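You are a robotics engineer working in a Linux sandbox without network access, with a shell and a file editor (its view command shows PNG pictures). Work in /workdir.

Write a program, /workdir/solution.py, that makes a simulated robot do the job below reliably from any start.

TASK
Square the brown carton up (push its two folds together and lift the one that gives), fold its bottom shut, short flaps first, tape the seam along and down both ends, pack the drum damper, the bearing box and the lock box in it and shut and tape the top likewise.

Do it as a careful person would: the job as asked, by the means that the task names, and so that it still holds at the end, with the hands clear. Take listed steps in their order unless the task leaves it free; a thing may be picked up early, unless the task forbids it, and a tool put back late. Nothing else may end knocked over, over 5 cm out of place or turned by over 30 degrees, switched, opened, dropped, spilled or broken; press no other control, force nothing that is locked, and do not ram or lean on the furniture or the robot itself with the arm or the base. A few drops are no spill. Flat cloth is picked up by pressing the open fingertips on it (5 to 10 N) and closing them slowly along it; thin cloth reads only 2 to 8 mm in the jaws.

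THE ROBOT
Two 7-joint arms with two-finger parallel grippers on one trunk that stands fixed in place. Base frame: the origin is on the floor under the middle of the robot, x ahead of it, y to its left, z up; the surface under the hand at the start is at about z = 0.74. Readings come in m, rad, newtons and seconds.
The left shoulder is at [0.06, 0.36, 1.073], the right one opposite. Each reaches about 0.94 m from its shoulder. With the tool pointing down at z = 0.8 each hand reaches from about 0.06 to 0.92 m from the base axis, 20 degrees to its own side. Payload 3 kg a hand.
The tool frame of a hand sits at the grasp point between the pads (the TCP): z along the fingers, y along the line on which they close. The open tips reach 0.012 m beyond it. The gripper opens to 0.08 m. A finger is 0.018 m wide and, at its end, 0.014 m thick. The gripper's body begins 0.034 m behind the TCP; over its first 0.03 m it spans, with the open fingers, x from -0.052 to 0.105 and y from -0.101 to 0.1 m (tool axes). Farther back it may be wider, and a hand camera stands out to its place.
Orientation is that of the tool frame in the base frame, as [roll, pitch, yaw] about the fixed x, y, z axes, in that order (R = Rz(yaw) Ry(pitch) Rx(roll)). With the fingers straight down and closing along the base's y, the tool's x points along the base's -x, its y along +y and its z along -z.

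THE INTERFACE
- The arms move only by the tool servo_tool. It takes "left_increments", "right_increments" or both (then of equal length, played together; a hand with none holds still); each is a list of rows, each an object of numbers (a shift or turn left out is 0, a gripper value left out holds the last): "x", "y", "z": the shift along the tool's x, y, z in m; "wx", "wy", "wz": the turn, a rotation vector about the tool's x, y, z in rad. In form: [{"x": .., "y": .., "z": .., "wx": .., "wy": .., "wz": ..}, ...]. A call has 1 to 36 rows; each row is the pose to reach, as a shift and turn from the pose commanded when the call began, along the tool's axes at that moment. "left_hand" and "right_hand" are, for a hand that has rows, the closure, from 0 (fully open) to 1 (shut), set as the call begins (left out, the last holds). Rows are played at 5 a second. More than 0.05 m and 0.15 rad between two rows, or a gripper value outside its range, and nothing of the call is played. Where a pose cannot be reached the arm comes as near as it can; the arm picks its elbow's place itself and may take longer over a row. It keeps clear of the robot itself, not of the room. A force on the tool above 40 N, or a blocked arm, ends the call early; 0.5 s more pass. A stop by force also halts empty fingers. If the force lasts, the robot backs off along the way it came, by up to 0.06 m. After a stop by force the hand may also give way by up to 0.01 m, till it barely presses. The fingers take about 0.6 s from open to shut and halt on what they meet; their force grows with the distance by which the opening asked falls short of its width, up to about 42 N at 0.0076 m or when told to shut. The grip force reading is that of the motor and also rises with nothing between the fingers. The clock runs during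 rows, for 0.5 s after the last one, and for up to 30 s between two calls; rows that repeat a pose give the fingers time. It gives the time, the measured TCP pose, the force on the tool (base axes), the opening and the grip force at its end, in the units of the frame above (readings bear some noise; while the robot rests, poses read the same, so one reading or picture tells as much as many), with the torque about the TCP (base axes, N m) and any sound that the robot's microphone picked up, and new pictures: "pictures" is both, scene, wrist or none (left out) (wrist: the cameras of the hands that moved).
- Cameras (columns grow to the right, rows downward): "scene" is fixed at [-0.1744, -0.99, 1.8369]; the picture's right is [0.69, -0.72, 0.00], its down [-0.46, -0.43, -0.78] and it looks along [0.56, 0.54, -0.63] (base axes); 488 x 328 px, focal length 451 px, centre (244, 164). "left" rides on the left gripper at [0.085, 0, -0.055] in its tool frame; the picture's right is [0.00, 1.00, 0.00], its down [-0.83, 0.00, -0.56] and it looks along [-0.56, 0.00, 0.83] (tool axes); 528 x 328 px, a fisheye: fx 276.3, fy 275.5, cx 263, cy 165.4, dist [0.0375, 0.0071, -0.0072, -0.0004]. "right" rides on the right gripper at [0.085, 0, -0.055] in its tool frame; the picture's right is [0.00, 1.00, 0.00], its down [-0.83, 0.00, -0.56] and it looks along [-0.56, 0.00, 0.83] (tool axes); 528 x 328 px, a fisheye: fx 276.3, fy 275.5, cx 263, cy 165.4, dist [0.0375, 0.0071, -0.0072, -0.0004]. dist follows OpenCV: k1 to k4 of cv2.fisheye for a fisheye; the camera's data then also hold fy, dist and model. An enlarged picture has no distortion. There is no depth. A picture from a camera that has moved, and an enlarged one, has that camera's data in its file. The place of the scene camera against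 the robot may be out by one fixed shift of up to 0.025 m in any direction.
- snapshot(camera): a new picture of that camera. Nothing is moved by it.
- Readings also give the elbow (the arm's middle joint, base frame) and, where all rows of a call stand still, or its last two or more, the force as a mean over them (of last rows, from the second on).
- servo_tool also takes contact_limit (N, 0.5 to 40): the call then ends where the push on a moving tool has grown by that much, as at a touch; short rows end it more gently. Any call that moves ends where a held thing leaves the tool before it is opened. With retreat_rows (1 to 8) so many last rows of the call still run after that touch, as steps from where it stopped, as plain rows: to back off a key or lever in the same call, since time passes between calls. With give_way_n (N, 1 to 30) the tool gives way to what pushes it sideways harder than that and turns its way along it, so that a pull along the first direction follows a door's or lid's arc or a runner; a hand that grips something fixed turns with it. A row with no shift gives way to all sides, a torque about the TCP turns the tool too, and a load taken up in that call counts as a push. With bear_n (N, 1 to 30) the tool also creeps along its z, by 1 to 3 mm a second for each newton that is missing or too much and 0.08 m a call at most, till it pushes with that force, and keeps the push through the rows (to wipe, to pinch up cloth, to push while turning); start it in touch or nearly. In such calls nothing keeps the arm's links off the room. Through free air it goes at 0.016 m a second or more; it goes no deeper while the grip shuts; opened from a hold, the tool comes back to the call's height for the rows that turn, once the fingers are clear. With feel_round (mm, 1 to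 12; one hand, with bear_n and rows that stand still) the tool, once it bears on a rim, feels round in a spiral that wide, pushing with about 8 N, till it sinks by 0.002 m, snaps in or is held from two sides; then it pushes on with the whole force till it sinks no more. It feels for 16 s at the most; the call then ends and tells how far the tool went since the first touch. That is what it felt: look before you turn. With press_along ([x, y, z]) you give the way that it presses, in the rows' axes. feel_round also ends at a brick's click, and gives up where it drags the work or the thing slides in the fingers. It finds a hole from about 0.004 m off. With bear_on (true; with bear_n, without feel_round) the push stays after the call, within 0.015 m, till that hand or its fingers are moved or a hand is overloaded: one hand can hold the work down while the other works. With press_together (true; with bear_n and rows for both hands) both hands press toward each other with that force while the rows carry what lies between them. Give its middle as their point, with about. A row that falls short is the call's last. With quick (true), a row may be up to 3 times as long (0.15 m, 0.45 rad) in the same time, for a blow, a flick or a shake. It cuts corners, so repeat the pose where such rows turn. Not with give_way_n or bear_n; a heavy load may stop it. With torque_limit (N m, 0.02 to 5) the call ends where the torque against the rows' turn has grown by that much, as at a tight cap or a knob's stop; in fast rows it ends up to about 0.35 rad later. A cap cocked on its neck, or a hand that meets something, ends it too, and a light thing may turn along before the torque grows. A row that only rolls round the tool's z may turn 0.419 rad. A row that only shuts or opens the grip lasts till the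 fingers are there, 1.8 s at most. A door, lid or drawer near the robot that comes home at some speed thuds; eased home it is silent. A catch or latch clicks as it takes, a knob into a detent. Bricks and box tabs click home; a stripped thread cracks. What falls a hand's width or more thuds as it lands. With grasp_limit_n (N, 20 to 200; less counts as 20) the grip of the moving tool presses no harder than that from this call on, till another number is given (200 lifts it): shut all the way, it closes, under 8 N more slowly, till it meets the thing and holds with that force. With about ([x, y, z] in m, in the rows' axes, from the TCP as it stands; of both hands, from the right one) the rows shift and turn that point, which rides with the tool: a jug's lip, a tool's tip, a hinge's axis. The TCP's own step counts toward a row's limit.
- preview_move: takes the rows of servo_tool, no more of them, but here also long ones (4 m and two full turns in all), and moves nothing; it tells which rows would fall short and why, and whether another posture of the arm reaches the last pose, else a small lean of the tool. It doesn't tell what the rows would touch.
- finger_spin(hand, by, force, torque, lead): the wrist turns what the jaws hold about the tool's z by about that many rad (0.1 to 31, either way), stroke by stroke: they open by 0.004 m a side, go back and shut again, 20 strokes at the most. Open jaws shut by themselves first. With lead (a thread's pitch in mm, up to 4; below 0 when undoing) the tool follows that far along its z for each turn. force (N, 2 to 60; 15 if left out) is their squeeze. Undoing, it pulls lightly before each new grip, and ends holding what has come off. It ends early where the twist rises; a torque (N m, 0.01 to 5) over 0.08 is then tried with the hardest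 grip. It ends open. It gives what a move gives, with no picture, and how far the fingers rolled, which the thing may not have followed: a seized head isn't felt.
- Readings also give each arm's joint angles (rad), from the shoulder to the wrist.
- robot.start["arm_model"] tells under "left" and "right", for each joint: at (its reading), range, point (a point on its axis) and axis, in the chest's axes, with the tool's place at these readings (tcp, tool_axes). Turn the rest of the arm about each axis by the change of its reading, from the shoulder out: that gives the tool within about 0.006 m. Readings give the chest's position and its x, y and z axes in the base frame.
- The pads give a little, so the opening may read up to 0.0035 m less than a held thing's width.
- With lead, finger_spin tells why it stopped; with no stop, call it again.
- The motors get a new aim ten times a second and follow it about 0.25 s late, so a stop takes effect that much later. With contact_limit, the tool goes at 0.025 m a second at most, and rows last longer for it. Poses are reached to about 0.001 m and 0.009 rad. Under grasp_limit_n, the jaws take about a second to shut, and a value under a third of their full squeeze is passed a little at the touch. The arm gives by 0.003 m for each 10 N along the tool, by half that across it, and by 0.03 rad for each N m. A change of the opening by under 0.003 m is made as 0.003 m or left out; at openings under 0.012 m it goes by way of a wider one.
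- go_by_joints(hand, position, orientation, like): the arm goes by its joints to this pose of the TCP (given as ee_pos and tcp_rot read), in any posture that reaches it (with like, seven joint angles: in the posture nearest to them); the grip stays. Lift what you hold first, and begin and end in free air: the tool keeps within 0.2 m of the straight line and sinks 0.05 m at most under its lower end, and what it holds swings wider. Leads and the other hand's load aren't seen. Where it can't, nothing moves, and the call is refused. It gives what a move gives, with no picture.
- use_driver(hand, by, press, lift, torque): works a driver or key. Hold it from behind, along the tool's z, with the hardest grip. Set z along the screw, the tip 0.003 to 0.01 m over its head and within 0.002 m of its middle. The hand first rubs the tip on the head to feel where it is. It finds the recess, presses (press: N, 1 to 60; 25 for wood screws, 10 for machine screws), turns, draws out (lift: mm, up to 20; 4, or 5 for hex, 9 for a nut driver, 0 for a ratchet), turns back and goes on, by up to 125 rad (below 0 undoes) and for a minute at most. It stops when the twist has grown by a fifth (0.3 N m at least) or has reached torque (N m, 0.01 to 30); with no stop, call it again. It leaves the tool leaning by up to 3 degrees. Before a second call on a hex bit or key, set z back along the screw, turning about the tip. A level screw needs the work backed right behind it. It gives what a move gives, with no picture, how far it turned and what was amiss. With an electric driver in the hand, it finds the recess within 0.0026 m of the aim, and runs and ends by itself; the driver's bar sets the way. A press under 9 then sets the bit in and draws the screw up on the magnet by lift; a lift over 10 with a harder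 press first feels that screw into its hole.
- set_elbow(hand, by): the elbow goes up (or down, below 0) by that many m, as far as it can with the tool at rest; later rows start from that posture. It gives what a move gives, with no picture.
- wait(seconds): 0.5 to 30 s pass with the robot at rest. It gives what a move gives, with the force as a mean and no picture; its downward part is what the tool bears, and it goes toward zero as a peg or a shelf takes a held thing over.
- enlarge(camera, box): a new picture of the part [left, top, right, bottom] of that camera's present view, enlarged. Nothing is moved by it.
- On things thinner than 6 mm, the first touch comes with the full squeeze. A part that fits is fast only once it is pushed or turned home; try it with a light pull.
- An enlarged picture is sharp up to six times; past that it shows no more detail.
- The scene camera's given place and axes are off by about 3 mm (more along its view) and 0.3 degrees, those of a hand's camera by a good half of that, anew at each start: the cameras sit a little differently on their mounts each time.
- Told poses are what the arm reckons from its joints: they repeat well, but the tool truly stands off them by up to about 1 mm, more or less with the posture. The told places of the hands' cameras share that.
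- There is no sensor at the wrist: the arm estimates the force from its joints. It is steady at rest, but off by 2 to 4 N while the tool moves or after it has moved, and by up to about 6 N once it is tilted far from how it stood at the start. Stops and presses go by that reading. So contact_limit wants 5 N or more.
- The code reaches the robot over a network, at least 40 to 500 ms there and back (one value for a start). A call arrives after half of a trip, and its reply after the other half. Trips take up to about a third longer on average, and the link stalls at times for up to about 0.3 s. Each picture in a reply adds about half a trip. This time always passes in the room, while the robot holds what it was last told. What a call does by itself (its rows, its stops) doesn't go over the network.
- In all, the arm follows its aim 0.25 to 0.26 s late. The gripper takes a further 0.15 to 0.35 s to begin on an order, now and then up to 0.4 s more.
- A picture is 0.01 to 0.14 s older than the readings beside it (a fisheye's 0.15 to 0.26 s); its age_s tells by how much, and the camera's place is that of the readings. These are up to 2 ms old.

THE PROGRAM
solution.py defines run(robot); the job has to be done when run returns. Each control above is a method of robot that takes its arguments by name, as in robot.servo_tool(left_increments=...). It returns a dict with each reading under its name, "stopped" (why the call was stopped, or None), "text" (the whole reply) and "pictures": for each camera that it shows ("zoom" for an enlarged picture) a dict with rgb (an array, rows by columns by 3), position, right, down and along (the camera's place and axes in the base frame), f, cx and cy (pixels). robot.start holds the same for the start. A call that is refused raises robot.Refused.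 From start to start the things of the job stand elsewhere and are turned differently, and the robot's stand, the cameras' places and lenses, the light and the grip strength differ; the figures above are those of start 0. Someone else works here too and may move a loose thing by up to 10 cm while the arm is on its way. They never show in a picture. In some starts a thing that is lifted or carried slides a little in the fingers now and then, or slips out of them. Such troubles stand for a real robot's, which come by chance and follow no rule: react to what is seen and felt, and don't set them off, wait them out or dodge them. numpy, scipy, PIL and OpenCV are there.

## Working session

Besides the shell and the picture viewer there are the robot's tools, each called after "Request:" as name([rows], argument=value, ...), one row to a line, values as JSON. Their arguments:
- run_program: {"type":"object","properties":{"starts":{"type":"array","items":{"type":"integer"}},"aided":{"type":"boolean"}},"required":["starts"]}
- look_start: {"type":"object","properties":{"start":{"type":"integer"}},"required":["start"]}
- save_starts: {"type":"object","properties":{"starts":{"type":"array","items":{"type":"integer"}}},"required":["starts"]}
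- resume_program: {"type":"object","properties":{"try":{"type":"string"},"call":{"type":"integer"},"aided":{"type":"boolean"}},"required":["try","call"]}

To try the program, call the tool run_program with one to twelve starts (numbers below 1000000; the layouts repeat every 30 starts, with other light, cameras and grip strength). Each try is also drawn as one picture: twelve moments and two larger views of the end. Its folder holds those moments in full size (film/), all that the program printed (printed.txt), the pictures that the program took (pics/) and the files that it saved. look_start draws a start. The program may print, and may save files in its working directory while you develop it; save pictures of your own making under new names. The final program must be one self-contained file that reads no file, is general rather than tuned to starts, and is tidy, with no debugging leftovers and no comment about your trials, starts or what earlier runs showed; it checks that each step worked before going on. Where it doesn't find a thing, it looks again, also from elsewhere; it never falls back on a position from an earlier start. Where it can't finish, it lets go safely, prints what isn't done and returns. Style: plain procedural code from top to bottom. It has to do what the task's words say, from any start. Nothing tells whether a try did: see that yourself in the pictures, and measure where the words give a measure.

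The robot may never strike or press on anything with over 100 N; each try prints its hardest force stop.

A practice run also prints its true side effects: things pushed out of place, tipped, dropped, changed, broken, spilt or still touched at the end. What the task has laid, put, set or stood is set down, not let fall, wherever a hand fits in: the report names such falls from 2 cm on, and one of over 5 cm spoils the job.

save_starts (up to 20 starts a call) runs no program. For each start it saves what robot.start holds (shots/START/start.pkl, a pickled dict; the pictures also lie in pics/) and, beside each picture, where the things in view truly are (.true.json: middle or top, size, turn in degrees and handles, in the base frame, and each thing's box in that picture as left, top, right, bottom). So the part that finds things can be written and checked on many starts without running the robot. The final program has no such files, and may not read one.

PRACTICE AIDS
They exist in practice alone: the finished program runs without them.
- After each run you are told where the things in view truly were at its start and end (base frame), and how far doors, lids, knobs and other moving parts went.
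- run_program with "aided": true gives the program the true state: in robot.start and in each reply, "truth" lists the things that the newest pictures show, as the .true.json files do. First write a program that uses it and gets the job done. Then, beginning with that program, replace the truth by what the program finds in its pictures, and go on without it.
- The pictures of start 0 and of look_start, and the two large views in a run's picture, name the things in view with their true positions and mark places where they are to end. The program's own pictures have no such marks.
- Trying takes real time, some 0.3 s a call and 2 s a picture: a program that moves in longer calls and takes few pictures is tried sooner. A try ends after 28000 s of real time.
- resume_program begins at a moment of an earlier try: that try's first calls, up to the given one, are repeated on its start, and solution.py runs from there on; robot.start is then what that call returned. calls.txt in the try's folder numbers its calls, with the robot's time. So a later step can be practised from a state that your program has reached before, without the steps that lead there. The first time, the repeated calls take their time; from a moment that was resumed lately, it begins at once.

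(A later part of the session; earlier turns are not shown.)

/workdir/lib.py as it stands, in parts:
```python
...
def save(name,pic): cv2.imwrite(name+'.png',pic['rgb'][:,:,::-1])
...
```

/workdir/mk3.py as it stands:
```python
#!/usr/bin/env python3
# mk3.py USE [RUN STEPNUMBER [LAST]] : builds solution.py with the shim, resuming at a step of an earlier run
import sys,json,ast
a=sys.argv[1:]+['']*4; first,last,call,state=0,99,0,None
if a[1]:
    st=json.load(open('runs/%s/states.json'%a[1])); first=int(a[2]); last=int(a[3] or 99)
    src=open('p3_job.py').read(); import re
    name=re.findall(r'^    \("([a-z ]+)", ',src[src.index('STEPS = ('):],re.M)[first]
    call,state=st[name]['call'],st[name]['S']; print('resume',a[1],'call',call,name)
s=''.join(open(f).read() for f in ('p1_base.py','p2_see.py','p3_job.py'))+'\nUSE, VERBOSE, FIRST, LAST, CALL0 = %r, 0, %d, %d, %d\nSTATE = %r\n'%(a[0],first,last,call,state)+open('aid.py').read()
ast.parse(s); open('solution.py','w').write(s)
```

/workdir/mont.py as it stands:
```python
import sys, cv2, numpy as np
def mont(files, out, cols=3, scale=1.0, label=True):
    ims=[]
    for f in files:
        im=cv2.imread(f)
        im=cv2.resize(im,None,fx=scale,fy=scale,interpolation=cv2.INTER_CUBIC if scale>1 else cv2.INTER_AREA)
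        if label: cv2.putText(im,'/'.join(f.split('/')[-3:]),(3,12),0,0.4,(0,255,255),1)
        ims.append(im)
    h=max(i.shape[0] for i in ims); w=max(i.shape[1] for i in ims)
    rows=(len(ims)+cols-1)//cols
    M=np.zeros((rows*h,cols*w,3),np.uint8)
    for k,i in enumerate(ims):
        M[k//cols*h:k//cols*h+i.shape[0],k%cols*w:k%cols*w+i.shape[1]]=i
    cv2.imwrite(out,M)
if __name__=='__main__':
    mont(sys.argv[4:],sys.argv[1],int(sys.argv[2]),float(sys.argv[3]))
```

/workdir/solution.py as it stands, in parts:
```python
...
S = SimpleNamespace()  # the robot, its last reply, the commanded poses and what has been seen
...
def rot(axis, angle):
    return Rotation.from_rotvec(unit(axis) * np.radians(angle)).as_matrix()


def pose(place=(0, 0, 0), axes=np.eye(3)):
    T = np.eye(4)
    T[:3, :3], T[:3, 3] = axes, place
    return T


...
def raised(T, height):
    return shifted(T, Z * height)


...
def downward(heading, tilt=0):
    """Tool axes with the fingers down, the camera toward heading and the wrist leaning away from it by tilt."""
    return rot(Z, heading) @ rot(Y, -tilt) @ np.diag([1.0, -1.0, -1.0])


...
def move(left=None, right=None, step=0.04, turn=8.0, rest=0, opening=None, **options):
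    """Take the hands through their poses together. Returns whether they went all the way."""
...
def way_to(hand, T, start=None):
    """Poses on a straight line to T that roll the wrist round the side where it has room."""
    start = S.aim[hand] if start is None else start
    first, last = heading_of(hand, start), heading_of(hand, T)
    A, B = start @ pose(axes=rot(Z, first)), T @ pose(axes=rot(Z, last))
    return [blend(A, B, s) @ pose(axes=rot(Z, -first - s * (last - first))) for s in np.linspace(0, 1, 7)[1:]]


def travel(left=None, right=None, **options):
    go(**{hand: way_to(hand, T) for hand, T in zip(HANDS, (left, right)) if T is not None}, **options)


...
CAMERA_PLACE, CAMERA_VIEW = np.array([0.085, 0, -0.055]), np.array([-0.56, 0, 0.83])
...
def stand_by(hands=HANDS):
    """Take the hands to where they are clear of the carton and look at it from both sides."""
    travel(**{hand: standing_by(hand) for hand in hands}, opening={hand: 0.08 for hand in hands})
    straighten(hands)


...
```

```bash
cd /workdir && grep -h "heard" runs/039_start6/moves.txt runs/041_start6/moves.txt | cut -c1-180; cat x1.py | head -40; python3 mont.py v/a.png 2 1.3 runs/042_start6/pics/389_left.png runs/042_start6/pics/390_right.png
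```

```text
#162 t258 lay_tape:896 r [0.7986, -0.0837, 1.0554] F[9.0, 0.0, -5.0] w0.0220 heard: rip
#164 t264 roll:884 r [0.7866, -0.0832, 1.1161] F[4.0, 0.0, -5.0] w0.0220 heard: rip, rip
#166 t268 roll:884 r [0.7531, -0.0832, 1.116] F[6.0, 0.0, 2.0] w0.0220 heard: rip
#167 t271 roll:884 r [0.7032, -0.0835, 1.1159] F[6.0, 0.0, 2.0] w0.0220 heard: rip
#171 t287 roll:884 r [0.5414, -0.0834, 1.1085] F[6.0, 2.0, 2.0] w0.0220 heard: rip, rip, rip, rip, rip
#172 t290 roll:884 r [0.483, -0.084, 1.0977] F[6.0, 0.0, 2.0] w0.0220 heard: rip, rip
#173 t298 roll:884 r [0.3906, -0.0837, 1.0092] F[0.0, 2.0, -6.0] w0.0222 Q4 [-0.16, -0.09, 0.4, 2.76, 1.79, 1.5, -0.66] heard: rip
#175 t302 roll:884 r [0.3913, -0.0832, 0.975] F[1.0, 1.0, -7.0] w0.0222 Q4 [-0.16, 0.04, 0.39, 2.74, 1.78, 1.48, -0.76] heard: rip
#176 t306 roll:884 r [0.4452, -0.0838, 1.0261] F[5.0, 1.0, -9.0] w0.0223 Q4 [-0.17, -0.0, 0.37, 2.61, 1.74, 1.47, -0.21] heard: snap
def peek(tag=''):
    AID.seen = {}; r = S.robot.snapshot(camera='scene'); S.robot.snapshot(camera='left'); S.robot.snapshot(camera='right'); c = true_carton(AID.seen, S.carton)
    print(tag, tell(c), c.note[:40], *['%s %s F%s' % (h[0], r3((measured(h) - S.aim[h])[:3, 3] * 1000, 1), r3(reading(h, 'contact_force'), 0)) for h in HANDS])
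def exp():
    S.carton.pose = pose([0.66, -0.08, 0.8655]); S.carton.short = 90
    T = at_flap_edge('left', 0) @ pose([0, 0, -0.015]); travel(shifted(T, [0, 0.02, 0.05]), opening={'left': 0.064}); go(T, step=0.025)
    for a in (0, 8, 15, 30, 45):
        go(at_flap_edge('left', a), step=0.006, rest=2); peek(a)
    for a in (65, 78, 90):
        go(at_long_flap('left', a), step=0.006, rest=2); peek(a)
    go(right=raised(S.aim["right"], 0.12), step=0.02); peek()
    fold_long_flap("right"); peek()
    leave_long_flaps(); check_carton('x')
STEPS = STEPS[:4] + (('exp', exp),) + STEPS[5:]
```

View /workdir/v/a.png

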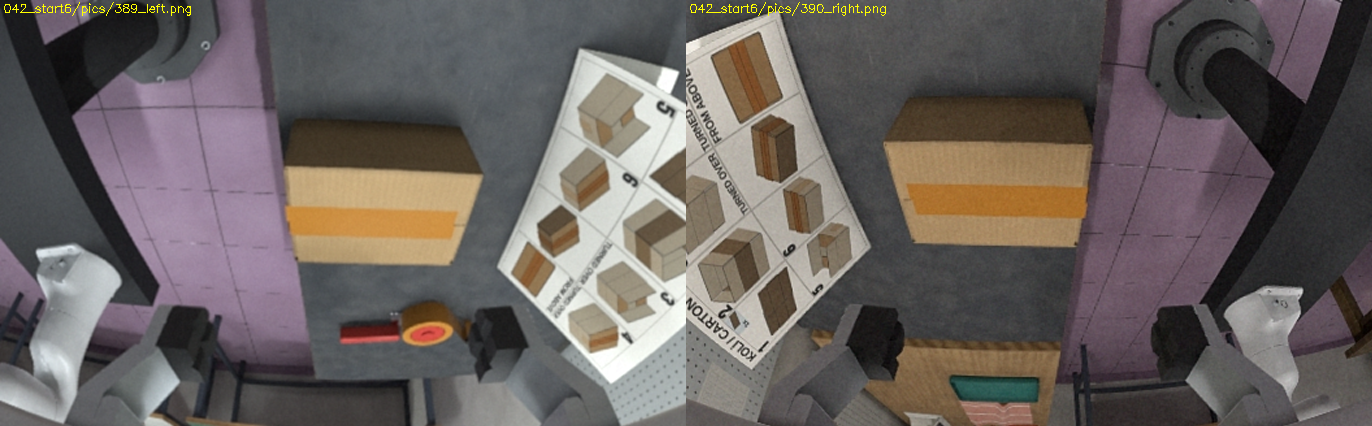

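```bash
cd /workdir && cat > x2.py <<'E'

def shot(hand, name, box=None):
    from PIL import Image
    S.robot.wait(seconds=0.5)
    p = S.robot.snapshot(camera=hand)['pictures'][hand]; Image.fromarray(p['rgb']).save(name + '.png')
    if box: Image.fromarray(S.robot.enlarge(camera=hand, box=box)['pictures']['zoom']['rgb']).save(name + '_z.png')
def ends(c, z=0.795):
    axes = downward(180, 35)
    T = pose(np.array([c[0] - 0.108, c[1], z]) - axes @ (CAMERA_PLACE + 0.2 * CAMERA_VIEW), axes)
    travel(raised(T, 0.15)); move(T); shot('left', 'near'); move(raised(T, 0.15)); stand_by(['left'])
    axes = rot(Y, -42) @ downward(-90, 15)
    T = pose(np.array([c[0] + 0.19, c[1] - 0.2, z + 0.12]) - axes @ CAMERA_PLACE, axes)
    print(move(right=way_to('right', raised(T, 0.06))), move(right=T)); shot('right', 'far'); move(right=raised(T, 0.06)); stand_by(['right'])
def exp():
    ends([0.6635, -0.0966])
STEPS = STEPS[:12] + (('exp', exp),)
E
python3 mk3.py '' 042_start6 12 && cat x2.py >> solution.py && tail -2 runs/042_start6/calls.txt
```

```text
resume 042_start6 call 297 taping the top
339 643.8 s snapshot
340 643.9 s snapshot
```

Request:
resume_program(try="042_start6", call=340, aided=true)

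```text
start 6: the program ran to its end; ended at 651 s after 3 calls; force stops 0; side effects: bearing box was let fall 3 cm into its place; picture: runs/043_start6/film.png
truly, at the start (base frame, m): brown carton middle [0.692, -0.172, 0.742], turned -63.0 degrees; drum damper middle [0.761, 0.059, 0.753], turned -41.0 degrees; brown carton inside top [0.653, -0.192, 0.818], turned -63.0 degrees; bearing box middle [0.61, 0.147, 0.752], turned -84.0 degrees; lock box middle [0.791, 0.185, 0.759], turned -11.0 degrees; brown carton back bottom flap middle [0.68, -0.346, 0.751], turned to 0.0 degrees (shut 90.0, open 0.0); brown carton front bottom flap middle [0.613, -0.212, 0.742], turned to 0.0 degrees (shut 90.0, open 0.0); brown carton back wall middle [0.759, -0.306, 0.751], turned to 178.0 degrees (shut 90.0, open 0.0); brown carton left bottom flap middle [0.603, -0.183, 0.748], turned to 0.0 degrees (shut 90.0, open 0.0); red tape gun middle [0.762, -0.5, 0.769], turned 6.0 degrees; brown carton left wall middle [0.679, -0.145, 0.748], turned to 2.0 degrees (shut 90.0, open 0.0); brown carton back top flap middle [0.839, -0.267, 0.751], turned to 0.0 degrees (shut 90.0, open 0.0); brown carton front top flap middle [0.772, -0.133, 0.742], turned to 0.0 degrees (shut 90.0, open 0.0); brown carton left top flap middle [0.755, -0.107, 0.748], turned to 0.0 degrees (shut 90.0, open 0.0)
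truly, at the end (base frame, m): brown carton middle [0.665, -0.02, 0.792], turned -2.0 degrees; drum damper middle [0.665, -0.133, 0.761], turned -10.0 degrees; brown carton inside top [0.662, -0.096, 0.748], turned -2.0 degrees; bearing box middle [0.718, -0.079, 0.759], turned 90.0 degrees; lock box middle [0.638, -0.078, 0.766], turned 1.0 degrees; brown carton front top flap middle [0.663, -0.058, 0.843], turned to 89.9 degrees (shut 90.0, open 0.0); brown carton left top flap middle [0.595, -0.093, 0.839], turned to 89.7 degrees (shut 90.0, open 0.0); brown carton back top flap middle [0.664, -0.135, 0.843], turned to 89.9 degrees (shut 90.0, open 0.0); brown carton right top flap middle [0.732, -0.1, 0.839], turned to 89.7 degrees (shut 90.0, open 0.0); brown carton left wall middle [0.557, -0.093, 0.792], turned to 88.8 degrees (shut 90.0, open 0.0); brown carton back wall middle [0.662, -0.173, 0.792], turned to 91.2 degrees (shut 90.0, open 0.0); brown carton right wall middle [0.77, -0.101, 0.792], turned to 88.8 degrees (shut 90.0, open 0.0); brown carton left bottom flap middle [0.595, -0.093, 0.745], turned to 89.7 degrees (shut 90.0, open 0.0); brown carton back bottom flap middle [0.664, -0.135, 0.742], turned to 90.0 degrees (shut 90.0, open 0.0); brown carton right bottom flap middle [0.732, -0.1, 0.745], turned to 89.7 degrees (shut 90.0, open 0.0)
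truly, parts that move: brown carton back bottom flap turns from 90 (shut) to 0 (open) degrees: 0 at the start, 0 to 90 on the way, 90 at the end; brown carton front bottom flap turns from 90 (shut) to 0 (open) degrees: 0 at the start, 0 to 90.1 on the way, 90 at the end; brown carton back wall turns from 90 (shut) to 0 (open) degrees: 178 at the start, 91.2 to 178 on the way, 91.2 at the end; brown carton left bottom flap turns from 90 (shut) to 0 (open) degrees: 0 at the start, 0 to 89.8 on the way, 89.7 at the end; brown carton left wall turns from 90 (shut) to 0 (open) degrees: 2 at the start, 2 to 88.8 on the way, 88.8 at the end; brown carton back top flap turns from 90 (shut) to 0 (open) degrees: 0 at the start, -69.9 to 90 on the way, 89.9 at the end; brown carton front top flap turns from 90 (shut) to 0 (open) degrees: 0 at the start, -68.9 to 90 on the way, 89.9 at the end; brown carton left top flap turns from 90 (shut) to 0 (open) degrees: 0 at the start, 0 to 89.7 on the way, 89.7 at the end
Stopped: a hand was held up (it fell short). Not done: exp.
```

```bash
cd /workdir && cat runs/043_start6/seen.txt | cut -c1-300; cat runs/043_start6/moves.txt | cut -c1-300
```

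```text
== resume #297 t644
== exp #297 t644
  ! #298 ['ends:1138', 'exp:1143'] ['left hand out of reach, approached as far as the arm can: row 16 (row 16: the arm is stretched; short by 0.003 m and 0.017 rad)']
== resume
== exp
#298 t648 ends:1138 l [0.5993, -0.0705, 1.0575] F[2.0, 0.0, -0.0] w0.0800 Q4 [0.53, 1.06, 0.15, 0.44, 0.21, 2.07, 0.5] left hand out of reach, approached as far as the arm can: row 16 (row 16: the arm is stretched; short by 0.003 m and 0.017 rad)
#299 t649 let_go:939 l [0.5993, -0.0301, 1.1174] F[2.0, -1.0, -1.0] w0.0800 Q4 [0.44, 0.91, 0.24, 0.56, 0.15, 2.11, 0.48] r [0.6201, -0.31, 1.1598] F[-1.0, 1.0, -0.0] w0.0800
#300 t650 let_go:948 l [0.5989, -0.0301, 1.1173] F[3.0, -1.0, -0.0] w0.0800 Q4 [0.44, 0.91, 0.24, 0.55, 0.15, 2.12, 0.48] r [0.6201, -0.3099, 1.1594] F[1.0, 0.0, -1.0] w0.0800
```

```bash
cd /workdir && sed -i 's/downward(180, 35)/downward(180, -35)/; s/downward(-90, 15)/downward(-90, -15)/' x2.py && python3 mk3.py '' 042_start6 12 && cat x2.py >> solution.py
```

```text
resume 042_start6 call 297 taping the top
```

Request:
resume_program(try="042_start6", call=340, aided=true)

```text
start 6: the program ran to its end; ended at 665 s after 12 calls; force stops 0; side effects: bearing box was let fall 3 cm into its place; picture: runs/044_start6/film.png
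truly, at the start (base frame, m): brown carton middle [0.692, -0.172, 0.742], turned -63.0 degrees; drum damper middle [0.761, 0.059, 0.753], turned -41.0 degrees; brown carton inside top [0.653, -0.192, 0.818], turned -63.0 degrees; bearing box middle [0.61, 0.147, 0.752], turned -84.0 degrees; lock box middle [0.791, 0.185, 0.759], turned -11.0 degrees; brown carton back bottom flap middle [0.68, -0.346, 0.751], turned to 0.0 degrees (shut 90.0, open 0.0); brown carton front bottom flap middle [0.613, -0.212, 0.742], turned to 0.0 degrees (shut 90.0, open 0.0); brown carton back wall middle [0.759, -0.306, 0.751], turned to 178.0 degrees (shut 90.0, open 0.0); brown carton left bottom flap middle [0.603, -0.183, 0.748], turned to 0.0 degrees (shut 90.0, open 0.0); red tape gun middle [0.762, -0.5, 0.769], turned 6.0 degrees; brown carton left wall middle [0.679, -0.145, 0.748], turned to 2.0 degrees (shut 90.0, open 0.0); brown carton back top flap middle [0.839, -0.267, 0.751], turned to 0.0 degrees (shut 90.0, open 0.0); brown carton front top flap middle [0.772, -0.133, 0.742], turned to 0.0 degrees (shut 90.0, open 0.0); brown carton left top flap middle [0.755, -0.107, 0.748], turned to 0.0 degrees (shut 90.0, open 0.0)
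truly, at the end (base frame, m): brown carton middle [0.665, -0.02, 0.792], turned -2.0 degrees; brown carton back top flap middle [0.664, -0.135, 0.843], turned to 89.9 degrees (shut 90.0, open 0.0); brown carton front top flap middle [0.663, -0.058, 0.843], turned to 89.9 degrees (shut 90.0, open 0.0); brown carton left top flap middle [0.595, -0.093, 0.839], turned to 89.7 degrees (shut 90.0, open 0.0); brown carton back wall middle [0.662, -0.173, 0.792], turned to 91.2 degrees (shut 90.0, open 0.0); brown carton right top flap middle [0.732, -0.1, 0.839], turned to 89.7 degrees (shut 90.0, open 0.0); brown carton left wall middle [0.557, -0.093, 0.792], turned to 88.8 degrees (shut 90.0, open 0.0); brown carton back bottom flap middle [0.664, -0.135, 0.742], turned to 90.0 degrees (shut 90.0, open 0.0); brown carton left bottom flap middle [0.595, -0.093, 0.745], turned to 89.7 degrees (shut 90.0, open 0.0); brown carton front bottom flap middle [0.663, -0.058, 0.742], turned to 90.0 degrees (shut 90.0, open 0.0); red tape gun middle [0.764, -0.498, 0.769], turned 6.0 degrees
truly, parts that move: brown carton back bottom flap turns from 90 (shut) to 0 (open) degrees: 0 at the start, 0 to 90 on the way, 90 at the end; brown carton front bottom flap turns from 90 (shut) to 0 (open) degrees: 0 at the start, 0 to 90 on the way, 90 at the end; brown carton back wall turns from 90 (shut) to 0 (open) degrees: 178 at the start, 91.2 to 178 on the way, 91.2 at the end; brown carton left bottom flap turns from 90 (shut) to 0 (open) degrees: 0 at the start, 0 to 89.7 on the way, 89.7 at the end; brown carton left wall turns from 90 (shut) to 0 (open) degrees: 2 at the start, 2 to 88.8 on the way, 88.8 at the end; brown carton back top flap turns from 90 (shut) to 0 (open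) degrees: 0 at the start, 0 to 89.9 on the way, 89.9 at the end; brown carton front top flap turns from 90 (shut) to 0 (open) degrees: 0 at the start, 0 to 89.9 on the way, 89.9 at the end; brown carton left top flap turns from 90 (shut) to 0 (open) degrees: 0 at the start, 0 to 89.7 on the way, 89.7 at the end
True True
The carton is packed and taped at the bottom and the top.
```

```bash
cd /workdir && python3 mont.py v/a.png 2 1.4 runs/044_start6/near.png runs/044_start6/far.png
```

```text
(no output)
```

View /workdir/v/a.png

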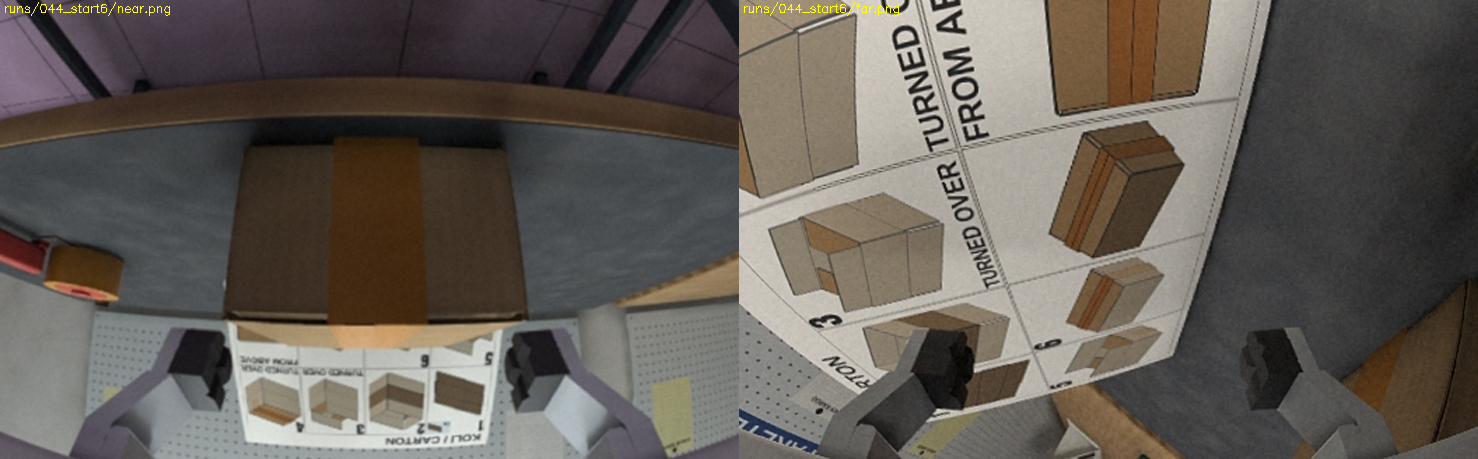

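```bash
cd /workdir && echo TOP; grep -E "^#3(0[89]|1[0-9]|2[0-6]) " runs/042_start6/moves.txt | cut -c1-170; echo BOTTOM; grep -E "^#1(5[89]|6[0-9]|7[0-7]) " runs/041_start6/moves.txt | cut -c1-170; grep carton runs/041_start6/seen.txt | head -4 | cut -c1-200; cat runs/034*/printed.txt | cut -c1-200 | head -60
```

```text
TOP
#308 t566 lay_tape:892 r [0.7876, -0.0884, 1.0563] F[4.0, -1.0, -6.0] w0.0219
#309 t568 lay_tape:892 r [0.8166, -0.088, 0.984] F[5.0, -0.0, -5.0] w0.0219
#310 t570 lay_tape:896 r [0.8019, -0.0877, 0.9845] F[8.0, 0.0, -7.0] w0.0220
#311 t572 lay_tape:896 r [0.8003, -0.0886, 0.9848] F[9.0, -1.0, -6.0] w0.0220 heard: rip
#312 t576 roll:884 r [0.7903, -0.0877, 1.0452] F[6.0, -0.0, -5.0] w0.0220 heard: rip
#313 t578 roll:884 r [0.775, -0.0868, 1.0451] F[4.0, -1.0, -4.0] w0.0220
#314 t580 roll:884 r [0.7568, -0.0864, 1.0436] F[5.0, 0.0, -3.0] w0.0220
#315 t583 roll:884 r [0.7069, -0.085, 1.0435] F[6.0, -2.0, -1.0] w0.0220 heard: snap, rip, rip
#316 t585 lay_tape:906 l [0.5733, -0.0012, 0.908] F[-1.0, 1.0, -0.0] w0.0520
#317 t590 lay_tape:907 l [0.6832, -0.0261, 0.8824] F[1.0, 2.0, 2.0] w0.0640
#318 t591 lay_tape:908 l [0.6839, -0.0258, 0.8595] F[2.0, 2.0, 6.0] w0.0638
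#319 t599 roll:884 r [0.5453, -0.0791, 1.0362] F[6.0, -1.0, 0.0] w0.0220 heard: rip, rip, rip, rip, rip
#320 t603 roll:884 r [0.4866, -0.0773, 1.026] F[5.0, 0.0, -1.0] w0.0220 heard: rip, rip
#321 t611 roll:884 r [0.3953, -0.0735, 0.9394] F[1.0, 1.0, -4.0] w0.0226 Q4 [-0.11, 0.18, 0.36, 2.7, 1.82, 1.44, -0.87] heard: rip
#322 t612 roll:884 r [0.3951, -0.0736, 0.9392] F[4.0, 1.0, -6.0] w0.0226 Q4 [-0.11, 0.18, 0.36, 2.7, 1.82, 1.44, -0.87]
#323 t614 roll:884 r [0.3953, -0.0738, 0.9046] F[2.0, 1.0, -5.0] w0.0226 Q4 [-0.1, 0.31, 0.34, 2.66, 1.8, 1.43, -0.96] heard: rip, snap, rip
#324 t618 roll:884 r [0.4485, -0.0757, 0.9557] F[5.0, -0.0, -6.0] w0.0227
#325 t620 roll:884 r [0.4598, -0.076, 0.9622] F[2.0, 1.0, -6.0] w0.0227 heard: snap
#326 t622 lay_tape:918 r [0.407, -0.0748, 0.9559] F[5.0, -1.0, -7.0] w0.0227 Q4 [-0.12, 0.13, 0.36, 2.69, 1.82, 1.44, -0.42]
BOTTOM
#158 t246 lay_tape:890 l [0.6035, -0.0817, 0.9341] F[-2.0, 2.0, 9.0] w0.0513
#159 t254 lay_tape:892 r [0.7888, -0.083, 1.1262] F[6.0, 0.0, -7.0] w0.0219
#160 t255 lay_tape:892 r [0.8174, -0.083, 1.055] F[6.0, 1.0, -6.0] w0.0219
#161 t257 lay_tape:896 r [0.8022, -0.0832, 1.0554] F[8.0, 1.0, -6.0] w0.0220
#162 t258 lay_tape:896 r [0.7986, -0.0837, 1.0554] F[9.0, 0.0, -5.0] w0.0220 heard: rip
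#163 t260 lay_tape:896 r [0.7974, -0.0837, 1.0558] F[10.0, -1.0, -6.0] w0.0221
#164 t264 roll:884 r [0.7866, -0.0832, 1.1161] F[4.0, 0.0, -5.0] w0.0220 heard: rip, rip
#165 t266 roll:884 r [0.7711, -0.0836, 1.116] F[5.0, 2.0, -4.0] w0.0220
#166 t268 roll:884 r [0.7531, -0.0832, 1.116] F[6.0, 0.0, 2.0] w0.0220 heard: rip
#167 t271 roll:884 r [0.7032, -0.0835, 1.1159] F[6.0, 0.0, 2.0] w0.0220 heard: rip
#168 t273 lay_tape:906 l [0.5736, -0.0024, 0.9789] F[-1.0, 2.0, 1.0] w0.0524
#169 t277 lay_tape:907 l [0.6774, -0.0232, 0.9529] F[1.0, 2.0, 1.0] w0.0643
#170 t279 lay_tape:908 l [0.6782, -0.0237, 0.9335] F[2.0, 2.0, 11.0] w0.0643
#171 t287 roll:884 r [0.5414, -0.0834, 1.1085] F[6.0, 2.0, 2.0] w0.0220 heard: rip, rip, rip, rip, rip
#172 t290 roll:884 r [0.483, -0.084, 1.0977] F[6.0, 0.0, 2.0] w0.0220 heard: rip, rip
#173 t298 roll:884 r [0.3906, -0.0837, 1.0092] F[0.0, 2.0, -6.0] w0.0222 Q4 [-0.16, -0.09, 0.4, 2.76, 1.79, 1.5, -0.66] heard: rip
#174 t299 roll:884 r [0.3907, -0.0839, 1.0092] F[1.0, 3.0, -6.0] w0.0221 Q4 [-0.16, -0.09, 0.39, 2.76, 1.79, 1.5, -0.66]
#175 t302 roll:884 r [0.3913, -0.0832, 0.975] F[1.0, 1.0, -7.0] w0.0222 Q4 [-0.16, 0.04, 0.39, 2.74, 1.78, 1.48, -0.76] heard: rip
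#176 t306 roll:884 r [0.4452, -0.0838, 1.0261] F[5.0, 1.0, -9.0] w0.0223 Q4 [-0.17, -0.0, 0.37, 2.61, 1.74, 1.47, -0.21] heard: snap
#177 t307 lay_tape:918 r [0.4029, -0.0833, 1.0258] F[6.0, 1.0, -6.0] w0.0223 Q4 [-0.15, -0.12, 0.38, 2.74, 1.78, 1.5, -0.22]
   carton #147 [0.6606, -0.0825] yaw 0.3 shear 0.02 long [50.0, 49.0] dz 0.0008 tip 0.0 short [88.1, 88.0] other [1.2, 1.8, None, -0.0]
   carton #188 [0.662, -0.0816] yaw 0.5 shear 0.02 long [90.0, 90.0] dz 0.0008 tip 0.0 short [90.0, 90.0] other [1.3, 1.1, 0.0, -0.0]
== turning the carton upright #191 t329
   carton #202 [0.6543, -0.0794] yaw 1.4 shear 0.02 long [90.0, 90.0] dz -0.0019 tip 1.5 short [89.9, 89.9] other [0.9, 1.1, None, -0.0]
   C [0.6742, -0.1128, 0.7923] x [-0.999, 0.039, -0.0] z [0.0, 0.0, 1.0] err 0.0023 bb=90 bt=34 bw=92 fb=90 ft=34 lb=90 lt=88 lw=88 rb=90 rt=88 rw=88
t600.0 r [0.66, -0.4999, 1.0] F[1.5, 1.7, -1.7] w0.064  
t604.5 l [0.5503, 0.15, 1.0504] F[-0.2, -2.0, -3.1] w0.064  
t607.8 l [0.6179, -0.1111, 0.9358] F[-1.5, -0.3, -1.7] w0.0799 r [0.8013, -0.5725, 0.7695] F[0.3, 0.6, -1.4] w0.048  
t610.1 l [0.6176, -0.1108, 0.8913] F[0.6, -2.3, -0.6] w0.0799 r [0.8013, -0.5724, 0.7698] F[-1.3, 1.5, -1.1] w0.022  
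   C [0.6743, -0.1127, 0.7923] x [-0.999, 0.038, 0.001] z [0.001, -0.001, 1.0] err 0.0022 bb=90 bt=49 bw=92 fb=90 ft=50 lb=90 lt=89 lw=88 rt=89 rw=88
t612.0 l [0.6172, -0.1108, 0.8847] F[0.7, -2.2, 0.3] w0.0526  
   C [0.6743, -0.1126, 0.7924] x [-0.999, 0.037, -0.001] z [-0.001, 0.0, 1.0] err 0.0021 bb=90 bt=63 bw=92 fb=90 ft=64 lb=90 lt=89 lw=88 rb=90 rt=89
t614.8 l [0.6181, -0.1112, 0.8608] F[0.3, -1.0, 6.5] w0.0517 r [0.8008, -0.5716, 0.8695] F[1.3, 0.6, -4.6] w0.0218  
   C [0.6743, -0.1126, 0.7924] x [-0.999, 0.037, -0.001] z [-0.001, 0.0, 1.0] err 0.0021 bb=90 bt=88 bw=92 fb=90 ft=89 lb=90 lt=90 lw=88 rb=90 rt=90
   q left [0.738, 0.696, -0.035, 1.721, -1.234, 0.419, 1.772] [0.259, 0.1828, 1.263]
   q right [-0.367, 0.967, 0.145, 1.103, -0.136, 1.086, -0.642] [0.35, -0.4589, 1.1848]
t623.0 r [0.8179, -0.1189, 1.0282] F[4.9, -0.8, -2.6] w0.0218  
t624.9 r [0.8324, -0.12, 0.9768] F[5.3, -0.9, -3.4] w0.0218  
   turn in grip 0.4 roller [ 0.1338 -0.0006 -0.0551] told [ 0.1351 -0.0006 -0.0553]
   q left [0.738, 0.696, -0.035, 1.721, -1.234, 0.419, 1.772] [0.259, 0.1831, 1.2622]
   q right [-0.159, 1.121, 0.403, 1.028, 1.286, 1.332, 0.991] [0.3789, -0.378, 1.142]
t627.6 r [0.8115, -0.1201, 0.972] F[8.6, 1.1, -1.7] w0.022  
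   # ['heard: rip']
   turn in grip 0.0 roller [ 0.1186 -0.0012 -0.0606] told [ 0.1187 -0.0012 -0.0606]
   C [0.674, -0.1128, 0.7924] x [-0.999, 0.039, -0.001] z [-0.001, 0.002, 1.0] err 0.0020 bb=90 bt=89 bw=92 fb=90 ft=90 lb=90 lt=90 lw=88 rb=90 rw=88
t630.9 r [0.8108, -0.1196, 1.0172] F[6.7, -0.2, -3.2] w0.0221  
   # ['heard: snap, rip, rip']
   turn in grip -0.3 roller [ 0.1184 -0.0009 -0.0154] told [ 0.1174 -0.0009 -0.0153]
   C [0.6739, -0.1128, 0.7924] x [-0.999, 0.039, -0.001] z [-0.001, 0.002, 1.0] err 0.0021 bb=90 bt=89 bw=92 fb=90 ft=90 lb=90 lt=90 lw=88 rb=90 rw=88
t635.4 r [0.7775, -0.1179, 1.0448] F[7.6, -0.6, 6.0] w0.022  
   # ['heard: rip, rip']
   turn in grip 1.0 roller [0.0765 0.0001 0.0132] told [0.0796 0.0001 0.0128]
   C [0.6738, -0.1128, 0.7924] x [-0.999, 0.039, -0.0] z [-0.0, 0.002, 1.0] err 0.0022 bb=90 bt=90 bw=92 fb=90 ft=90 lb=90 lt=90 lw=88 rb=90 rw=88
t638.9 r [0.7179, -0.1151, 1.0446] F[6.0, -2.5, 6.8] w0.0218  
   # ['heard: rip, rip']
   turn in grip 0.4 roller [0.0187 0.0002 0.0128] told [0.02   0.0002 0.0126]
   C [0.6738, -0.1128, 0.7924] x [-0.999, 0.04, -0.001] z [-0.001, 0.0, 1.0] err 0.0022 bb=90 bt=90 bw=92 fb=90 ft=90 lb=90 lt=90 lw=88 rb=90 rt=90
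t641.6 l [0.5876, -0.0311, 0.9069] F[1.1, -1.8, -4.8] w0.0524  
   C [0.6738, -0.1128, 0.7924] x [-0.999, 0.04, -0.001] z [-0.001, 0.0, 1.0] err 0.0022 bb=90 bt=90 bw=92 fb=90 ft=90 lb=90 lt=90 lw=88 rb=90 rt=90
t648.2 l [0.6962, -0.0562, 0.8807] F[1.9, 0.0, -3.3] w0.0644  
t650.1 l [0.6963, -0.0557, 0.8598] F[1.5, -1.8, 2.7] w0.0643  
t650.1 l [0.6963, -0.0557, 0.8598] F[1.5, -1.8, 2.7] w0.0643 r [0.7177, -0.1149, 1.0445] F[5.8, -0.8, 3.9] w0.0218  
   C [0.6738, -0.1132, 0.7923] x [-0.999, 0.039, -0.0] z [-0.0, 0.002, 1.0] err 0.0022 bb=90 bt=90 bw=92 fb=90 ft=90 lt=90 lw=88 rb=90 rt=90 rw=88
t658.4 r [0.5553, -0.109, 1.0375] F[5.6, -0.8, 6.5] w0.022  
   # ['heard: rip, rip, rip, rip, rip']
t662.5 r [0.4962, -0.107, 1.027] F[7.0, 0.4, 4.9] w0.022  
   # ['heard: rip, rip']
   turn in grip 0.2 roller [-0.0982 -0.0004  0.0114] told [-0.0977 -0.0004  0.0117]
   C [0.6738, -0.1132, 0.7923] x [-0.999, 0.039, -0.002] z [-0.002, 0.002, 1.0] err 0.0023 bb=90 bt=90 bw=92 fb=90 ft=90 lt=90 lw=88 rb=90 rt=90 rw=88
t670.8 r [0.4026, -0.1028, 0.9419] F[1.5, -1.5, -1.0] w0.022  
   # ['heard: rip']
t672.5 r [0.4033, -0.1025, 0.9381] F[1.2, -1.4, -1.7] w0.0223  
   # ['heard: rip']
   turn in grip 1.4 roller [-0.1228  0.0013 -0.0223] told [-0.12    0.0014 -0.0186]
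   C [0.675, -0.1132, 0.7923] x [-0.999, 0.039, -0.001] z [-0.001, 0.002, 1.0] err 0.0021 bb=90 bt=90 bw=92 fb=90 ft=90 lt=90 lw=88 rb=90 rt=90 rw=88
t676.0 r [0.4036, -0.1029, 0.8921] F[-0.5, -1.6, -0.7] w0.0223  
   # ['heard: rip, snap, rip']
   turn in grip 1.4 roller [-0.1225  0.0003 -0.0683] told [-0.1198  0.0003 -0.0648]
   C [0.675, -0.1132, 0.7923] x [-0.999, 0.037, -0.001] z [-0.001, 0.003, 1.0] err 0.0021 bb=90 bt=90 bw=92 fb=90 ft=90 lt=90 lw=88 rb=90 rt=90 rw=88
   q left [-0.396, 1.449, 1.227, 1.506, -0.759, 0.637, -0.962] [0.382, 0.4099, 1.084]
   q right [-0.379, 0.386, 0.511, 2.637, 1.681, 1.365, -0.981] [0.2469, -0.3911, 1.339]
t680.7 r [0.4571, -0.1051, 0.9431] F[0.9, -2.6, -4.4] w0.0223  
   # ['heard: snap']
   turn in grip 1.7 roller [-0.1238 -0.0002 -0.0654] told [-0.1191 -0.0003 -0.0626]
```

```bash
cd /workdir && for r in 024 026 027; do echo == $r; grep -E "heard|roller" runs/${r}_*/printed.txt | cut -c1-110; done; python3 - <<'E'
from PIL import Image
im=Image.open('/workdir/runs/044_start6/near.png').crop((170,225,360,320)).rotate(180).resize((1330,665),Image.LANCZOS); im.save('/workdir/v/a.png')
E
```

```text
== 024
   # ['heard: rip, rip']
   gun in tool: centre [-0.0443  0.0183 -0.0011] handle [ 0.0494 -0.0009 -0.0012] roller [ 0.117  -0.0009 -0.0
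   # ['heard: rip']
   # ['heard: rip, rip']
   gun in tool: centre [-0.0446  0.018  -0.0011] handle [ 0.0493  0.0005 -0.0012] roller [ 0.0195 -0.0006  0.0
== 026
   turn in grip 0.9 roller [-0.1298  0.001  -0.0064] told [-0.1278  0.001  -0.0044]
   # ['heard: rip']
   turn in grip 1.4 roller [-0.1218  0.001  -0.0225] told [-0.1192  0.001  -0.019 ]
   # ['heard: rip']
   turn in grip 1.5 roller [-0.1219  0.0013 -0.0681] told [-0.119   0.0012 -0.0642]
   turn in grip 1.7 roller [-0.122   0.0009 -0.0658] told [-0.1178  0.0009 -0.0624]
   # ['heard: snap']
   turn in grip 1.4 roller [-0.1215  0.0012 -0.0643] told [-0.1175  0.0011 -0.0619]
   turn in grip 1.9 roller [-0.1299  0.0014 -0.0636] told [-0.1242  0.0013 -0.0612]
   turn in grip 4.0 roller [-0.1409  0.0031 -0.0613] told [-0.1281  0.0029 -0.0583]
   turn in grip 7.6 roller [-0.1571  0.0046 -0.0572] told [-0.1323  0.0043 -0.0556]
   turn in grip 4.6 roller [-0.162   0.0057 -0.0692] told [-0.147   0.0055 -0.0677]
   turn in grip 0.6 roller [-0.1805  0.0016 -0.06  ] told [-0.1784  0.0016 -0.0598]
== 027
```

View /workdir/v/a.png

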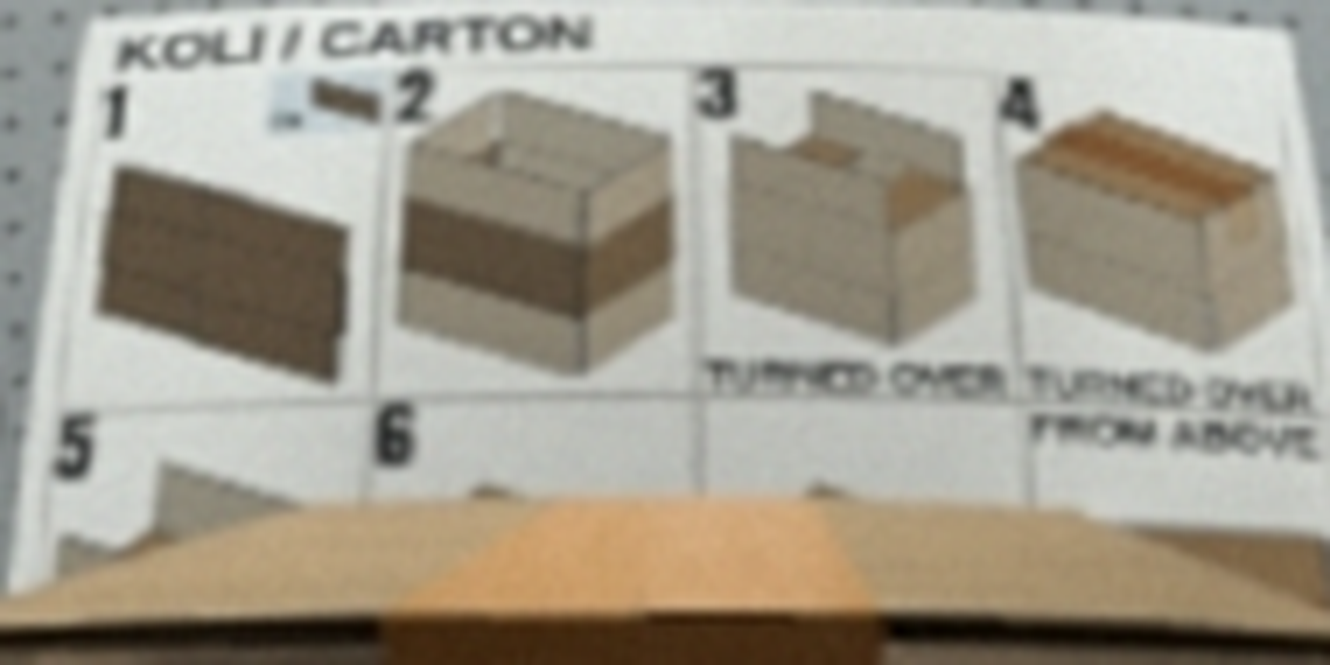

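```bash
cd /workdir && python3 mont.py v/a.png 3 0.8 runs/042_start6/film/09_530s.png runs/042_start6/film/10_590s.png runs/042_start6/film/11_644s.png; grep -E "^#3(2[6-9]|3[0-9]) " runs/042_start6/moves.txt | cut -c1-220
```

```text
#326 t622 lay_tape:918 r [0.407, -0.0748, 0.9559] F[5.0, -1.0, -7.0] w0.0227 Q4 [-0.12, 0.13, 0.36, 2.69, 1.82, 1.44, -0.42]
#327 t625 lay_tape:919 l [0.6667, 0.0703, 1.0125] F[0.0, 1.0, 2.0] w0.0640 r [0.4295, -0.2957, 1.0551] F[5.0, 1.0, -6.0] w0.0226 Q4 [-0.41, -0.08, -0.01, 2.61, 1.25, 1.79, -0.16]
#328 t627 put_gun_back:852 r [0.6199, -0.4805, 1.0189] F[2.0, 2.0, -4.0] w0.0220
#329 t630 put_gun_back:853 r [0.7214, -0.52, 0.7937] F[-1.0, -1.0, -4.0] w0.0220
#330 t632 put_gun_back:854 r [0.722, -0.5204, 0.7687] F[1.0, 0.0, 1.0] w0.0220
#331 t634 set_jaws:205 r [0.7218, -0.5201, 0.7671] F[0.0, 1.0, -1.0] w0.0480
#332 t636 put_gun_back:857 r [0.6612, -0.5007, 0.9667] F[0.0, 0.0, -0.0] w0.0480
#333 t639 stand_by:299 l [0.6196, 0.1103, 1.1004] F[2.0, 1.0, 0.0] w0.0800 r [0.6196, -0.2699, 1.0995] F[-1.0, -1.0, -0.0] w0.0800
#334 t641 straighten:235 l [0.6201, 0.1099, 1.0996] F[0.0, 1.0, 2.0] w0.0800 Q4 [0.22, 0.15, 0.16, 1.83, 0.15, 1.11, -1.25]
```

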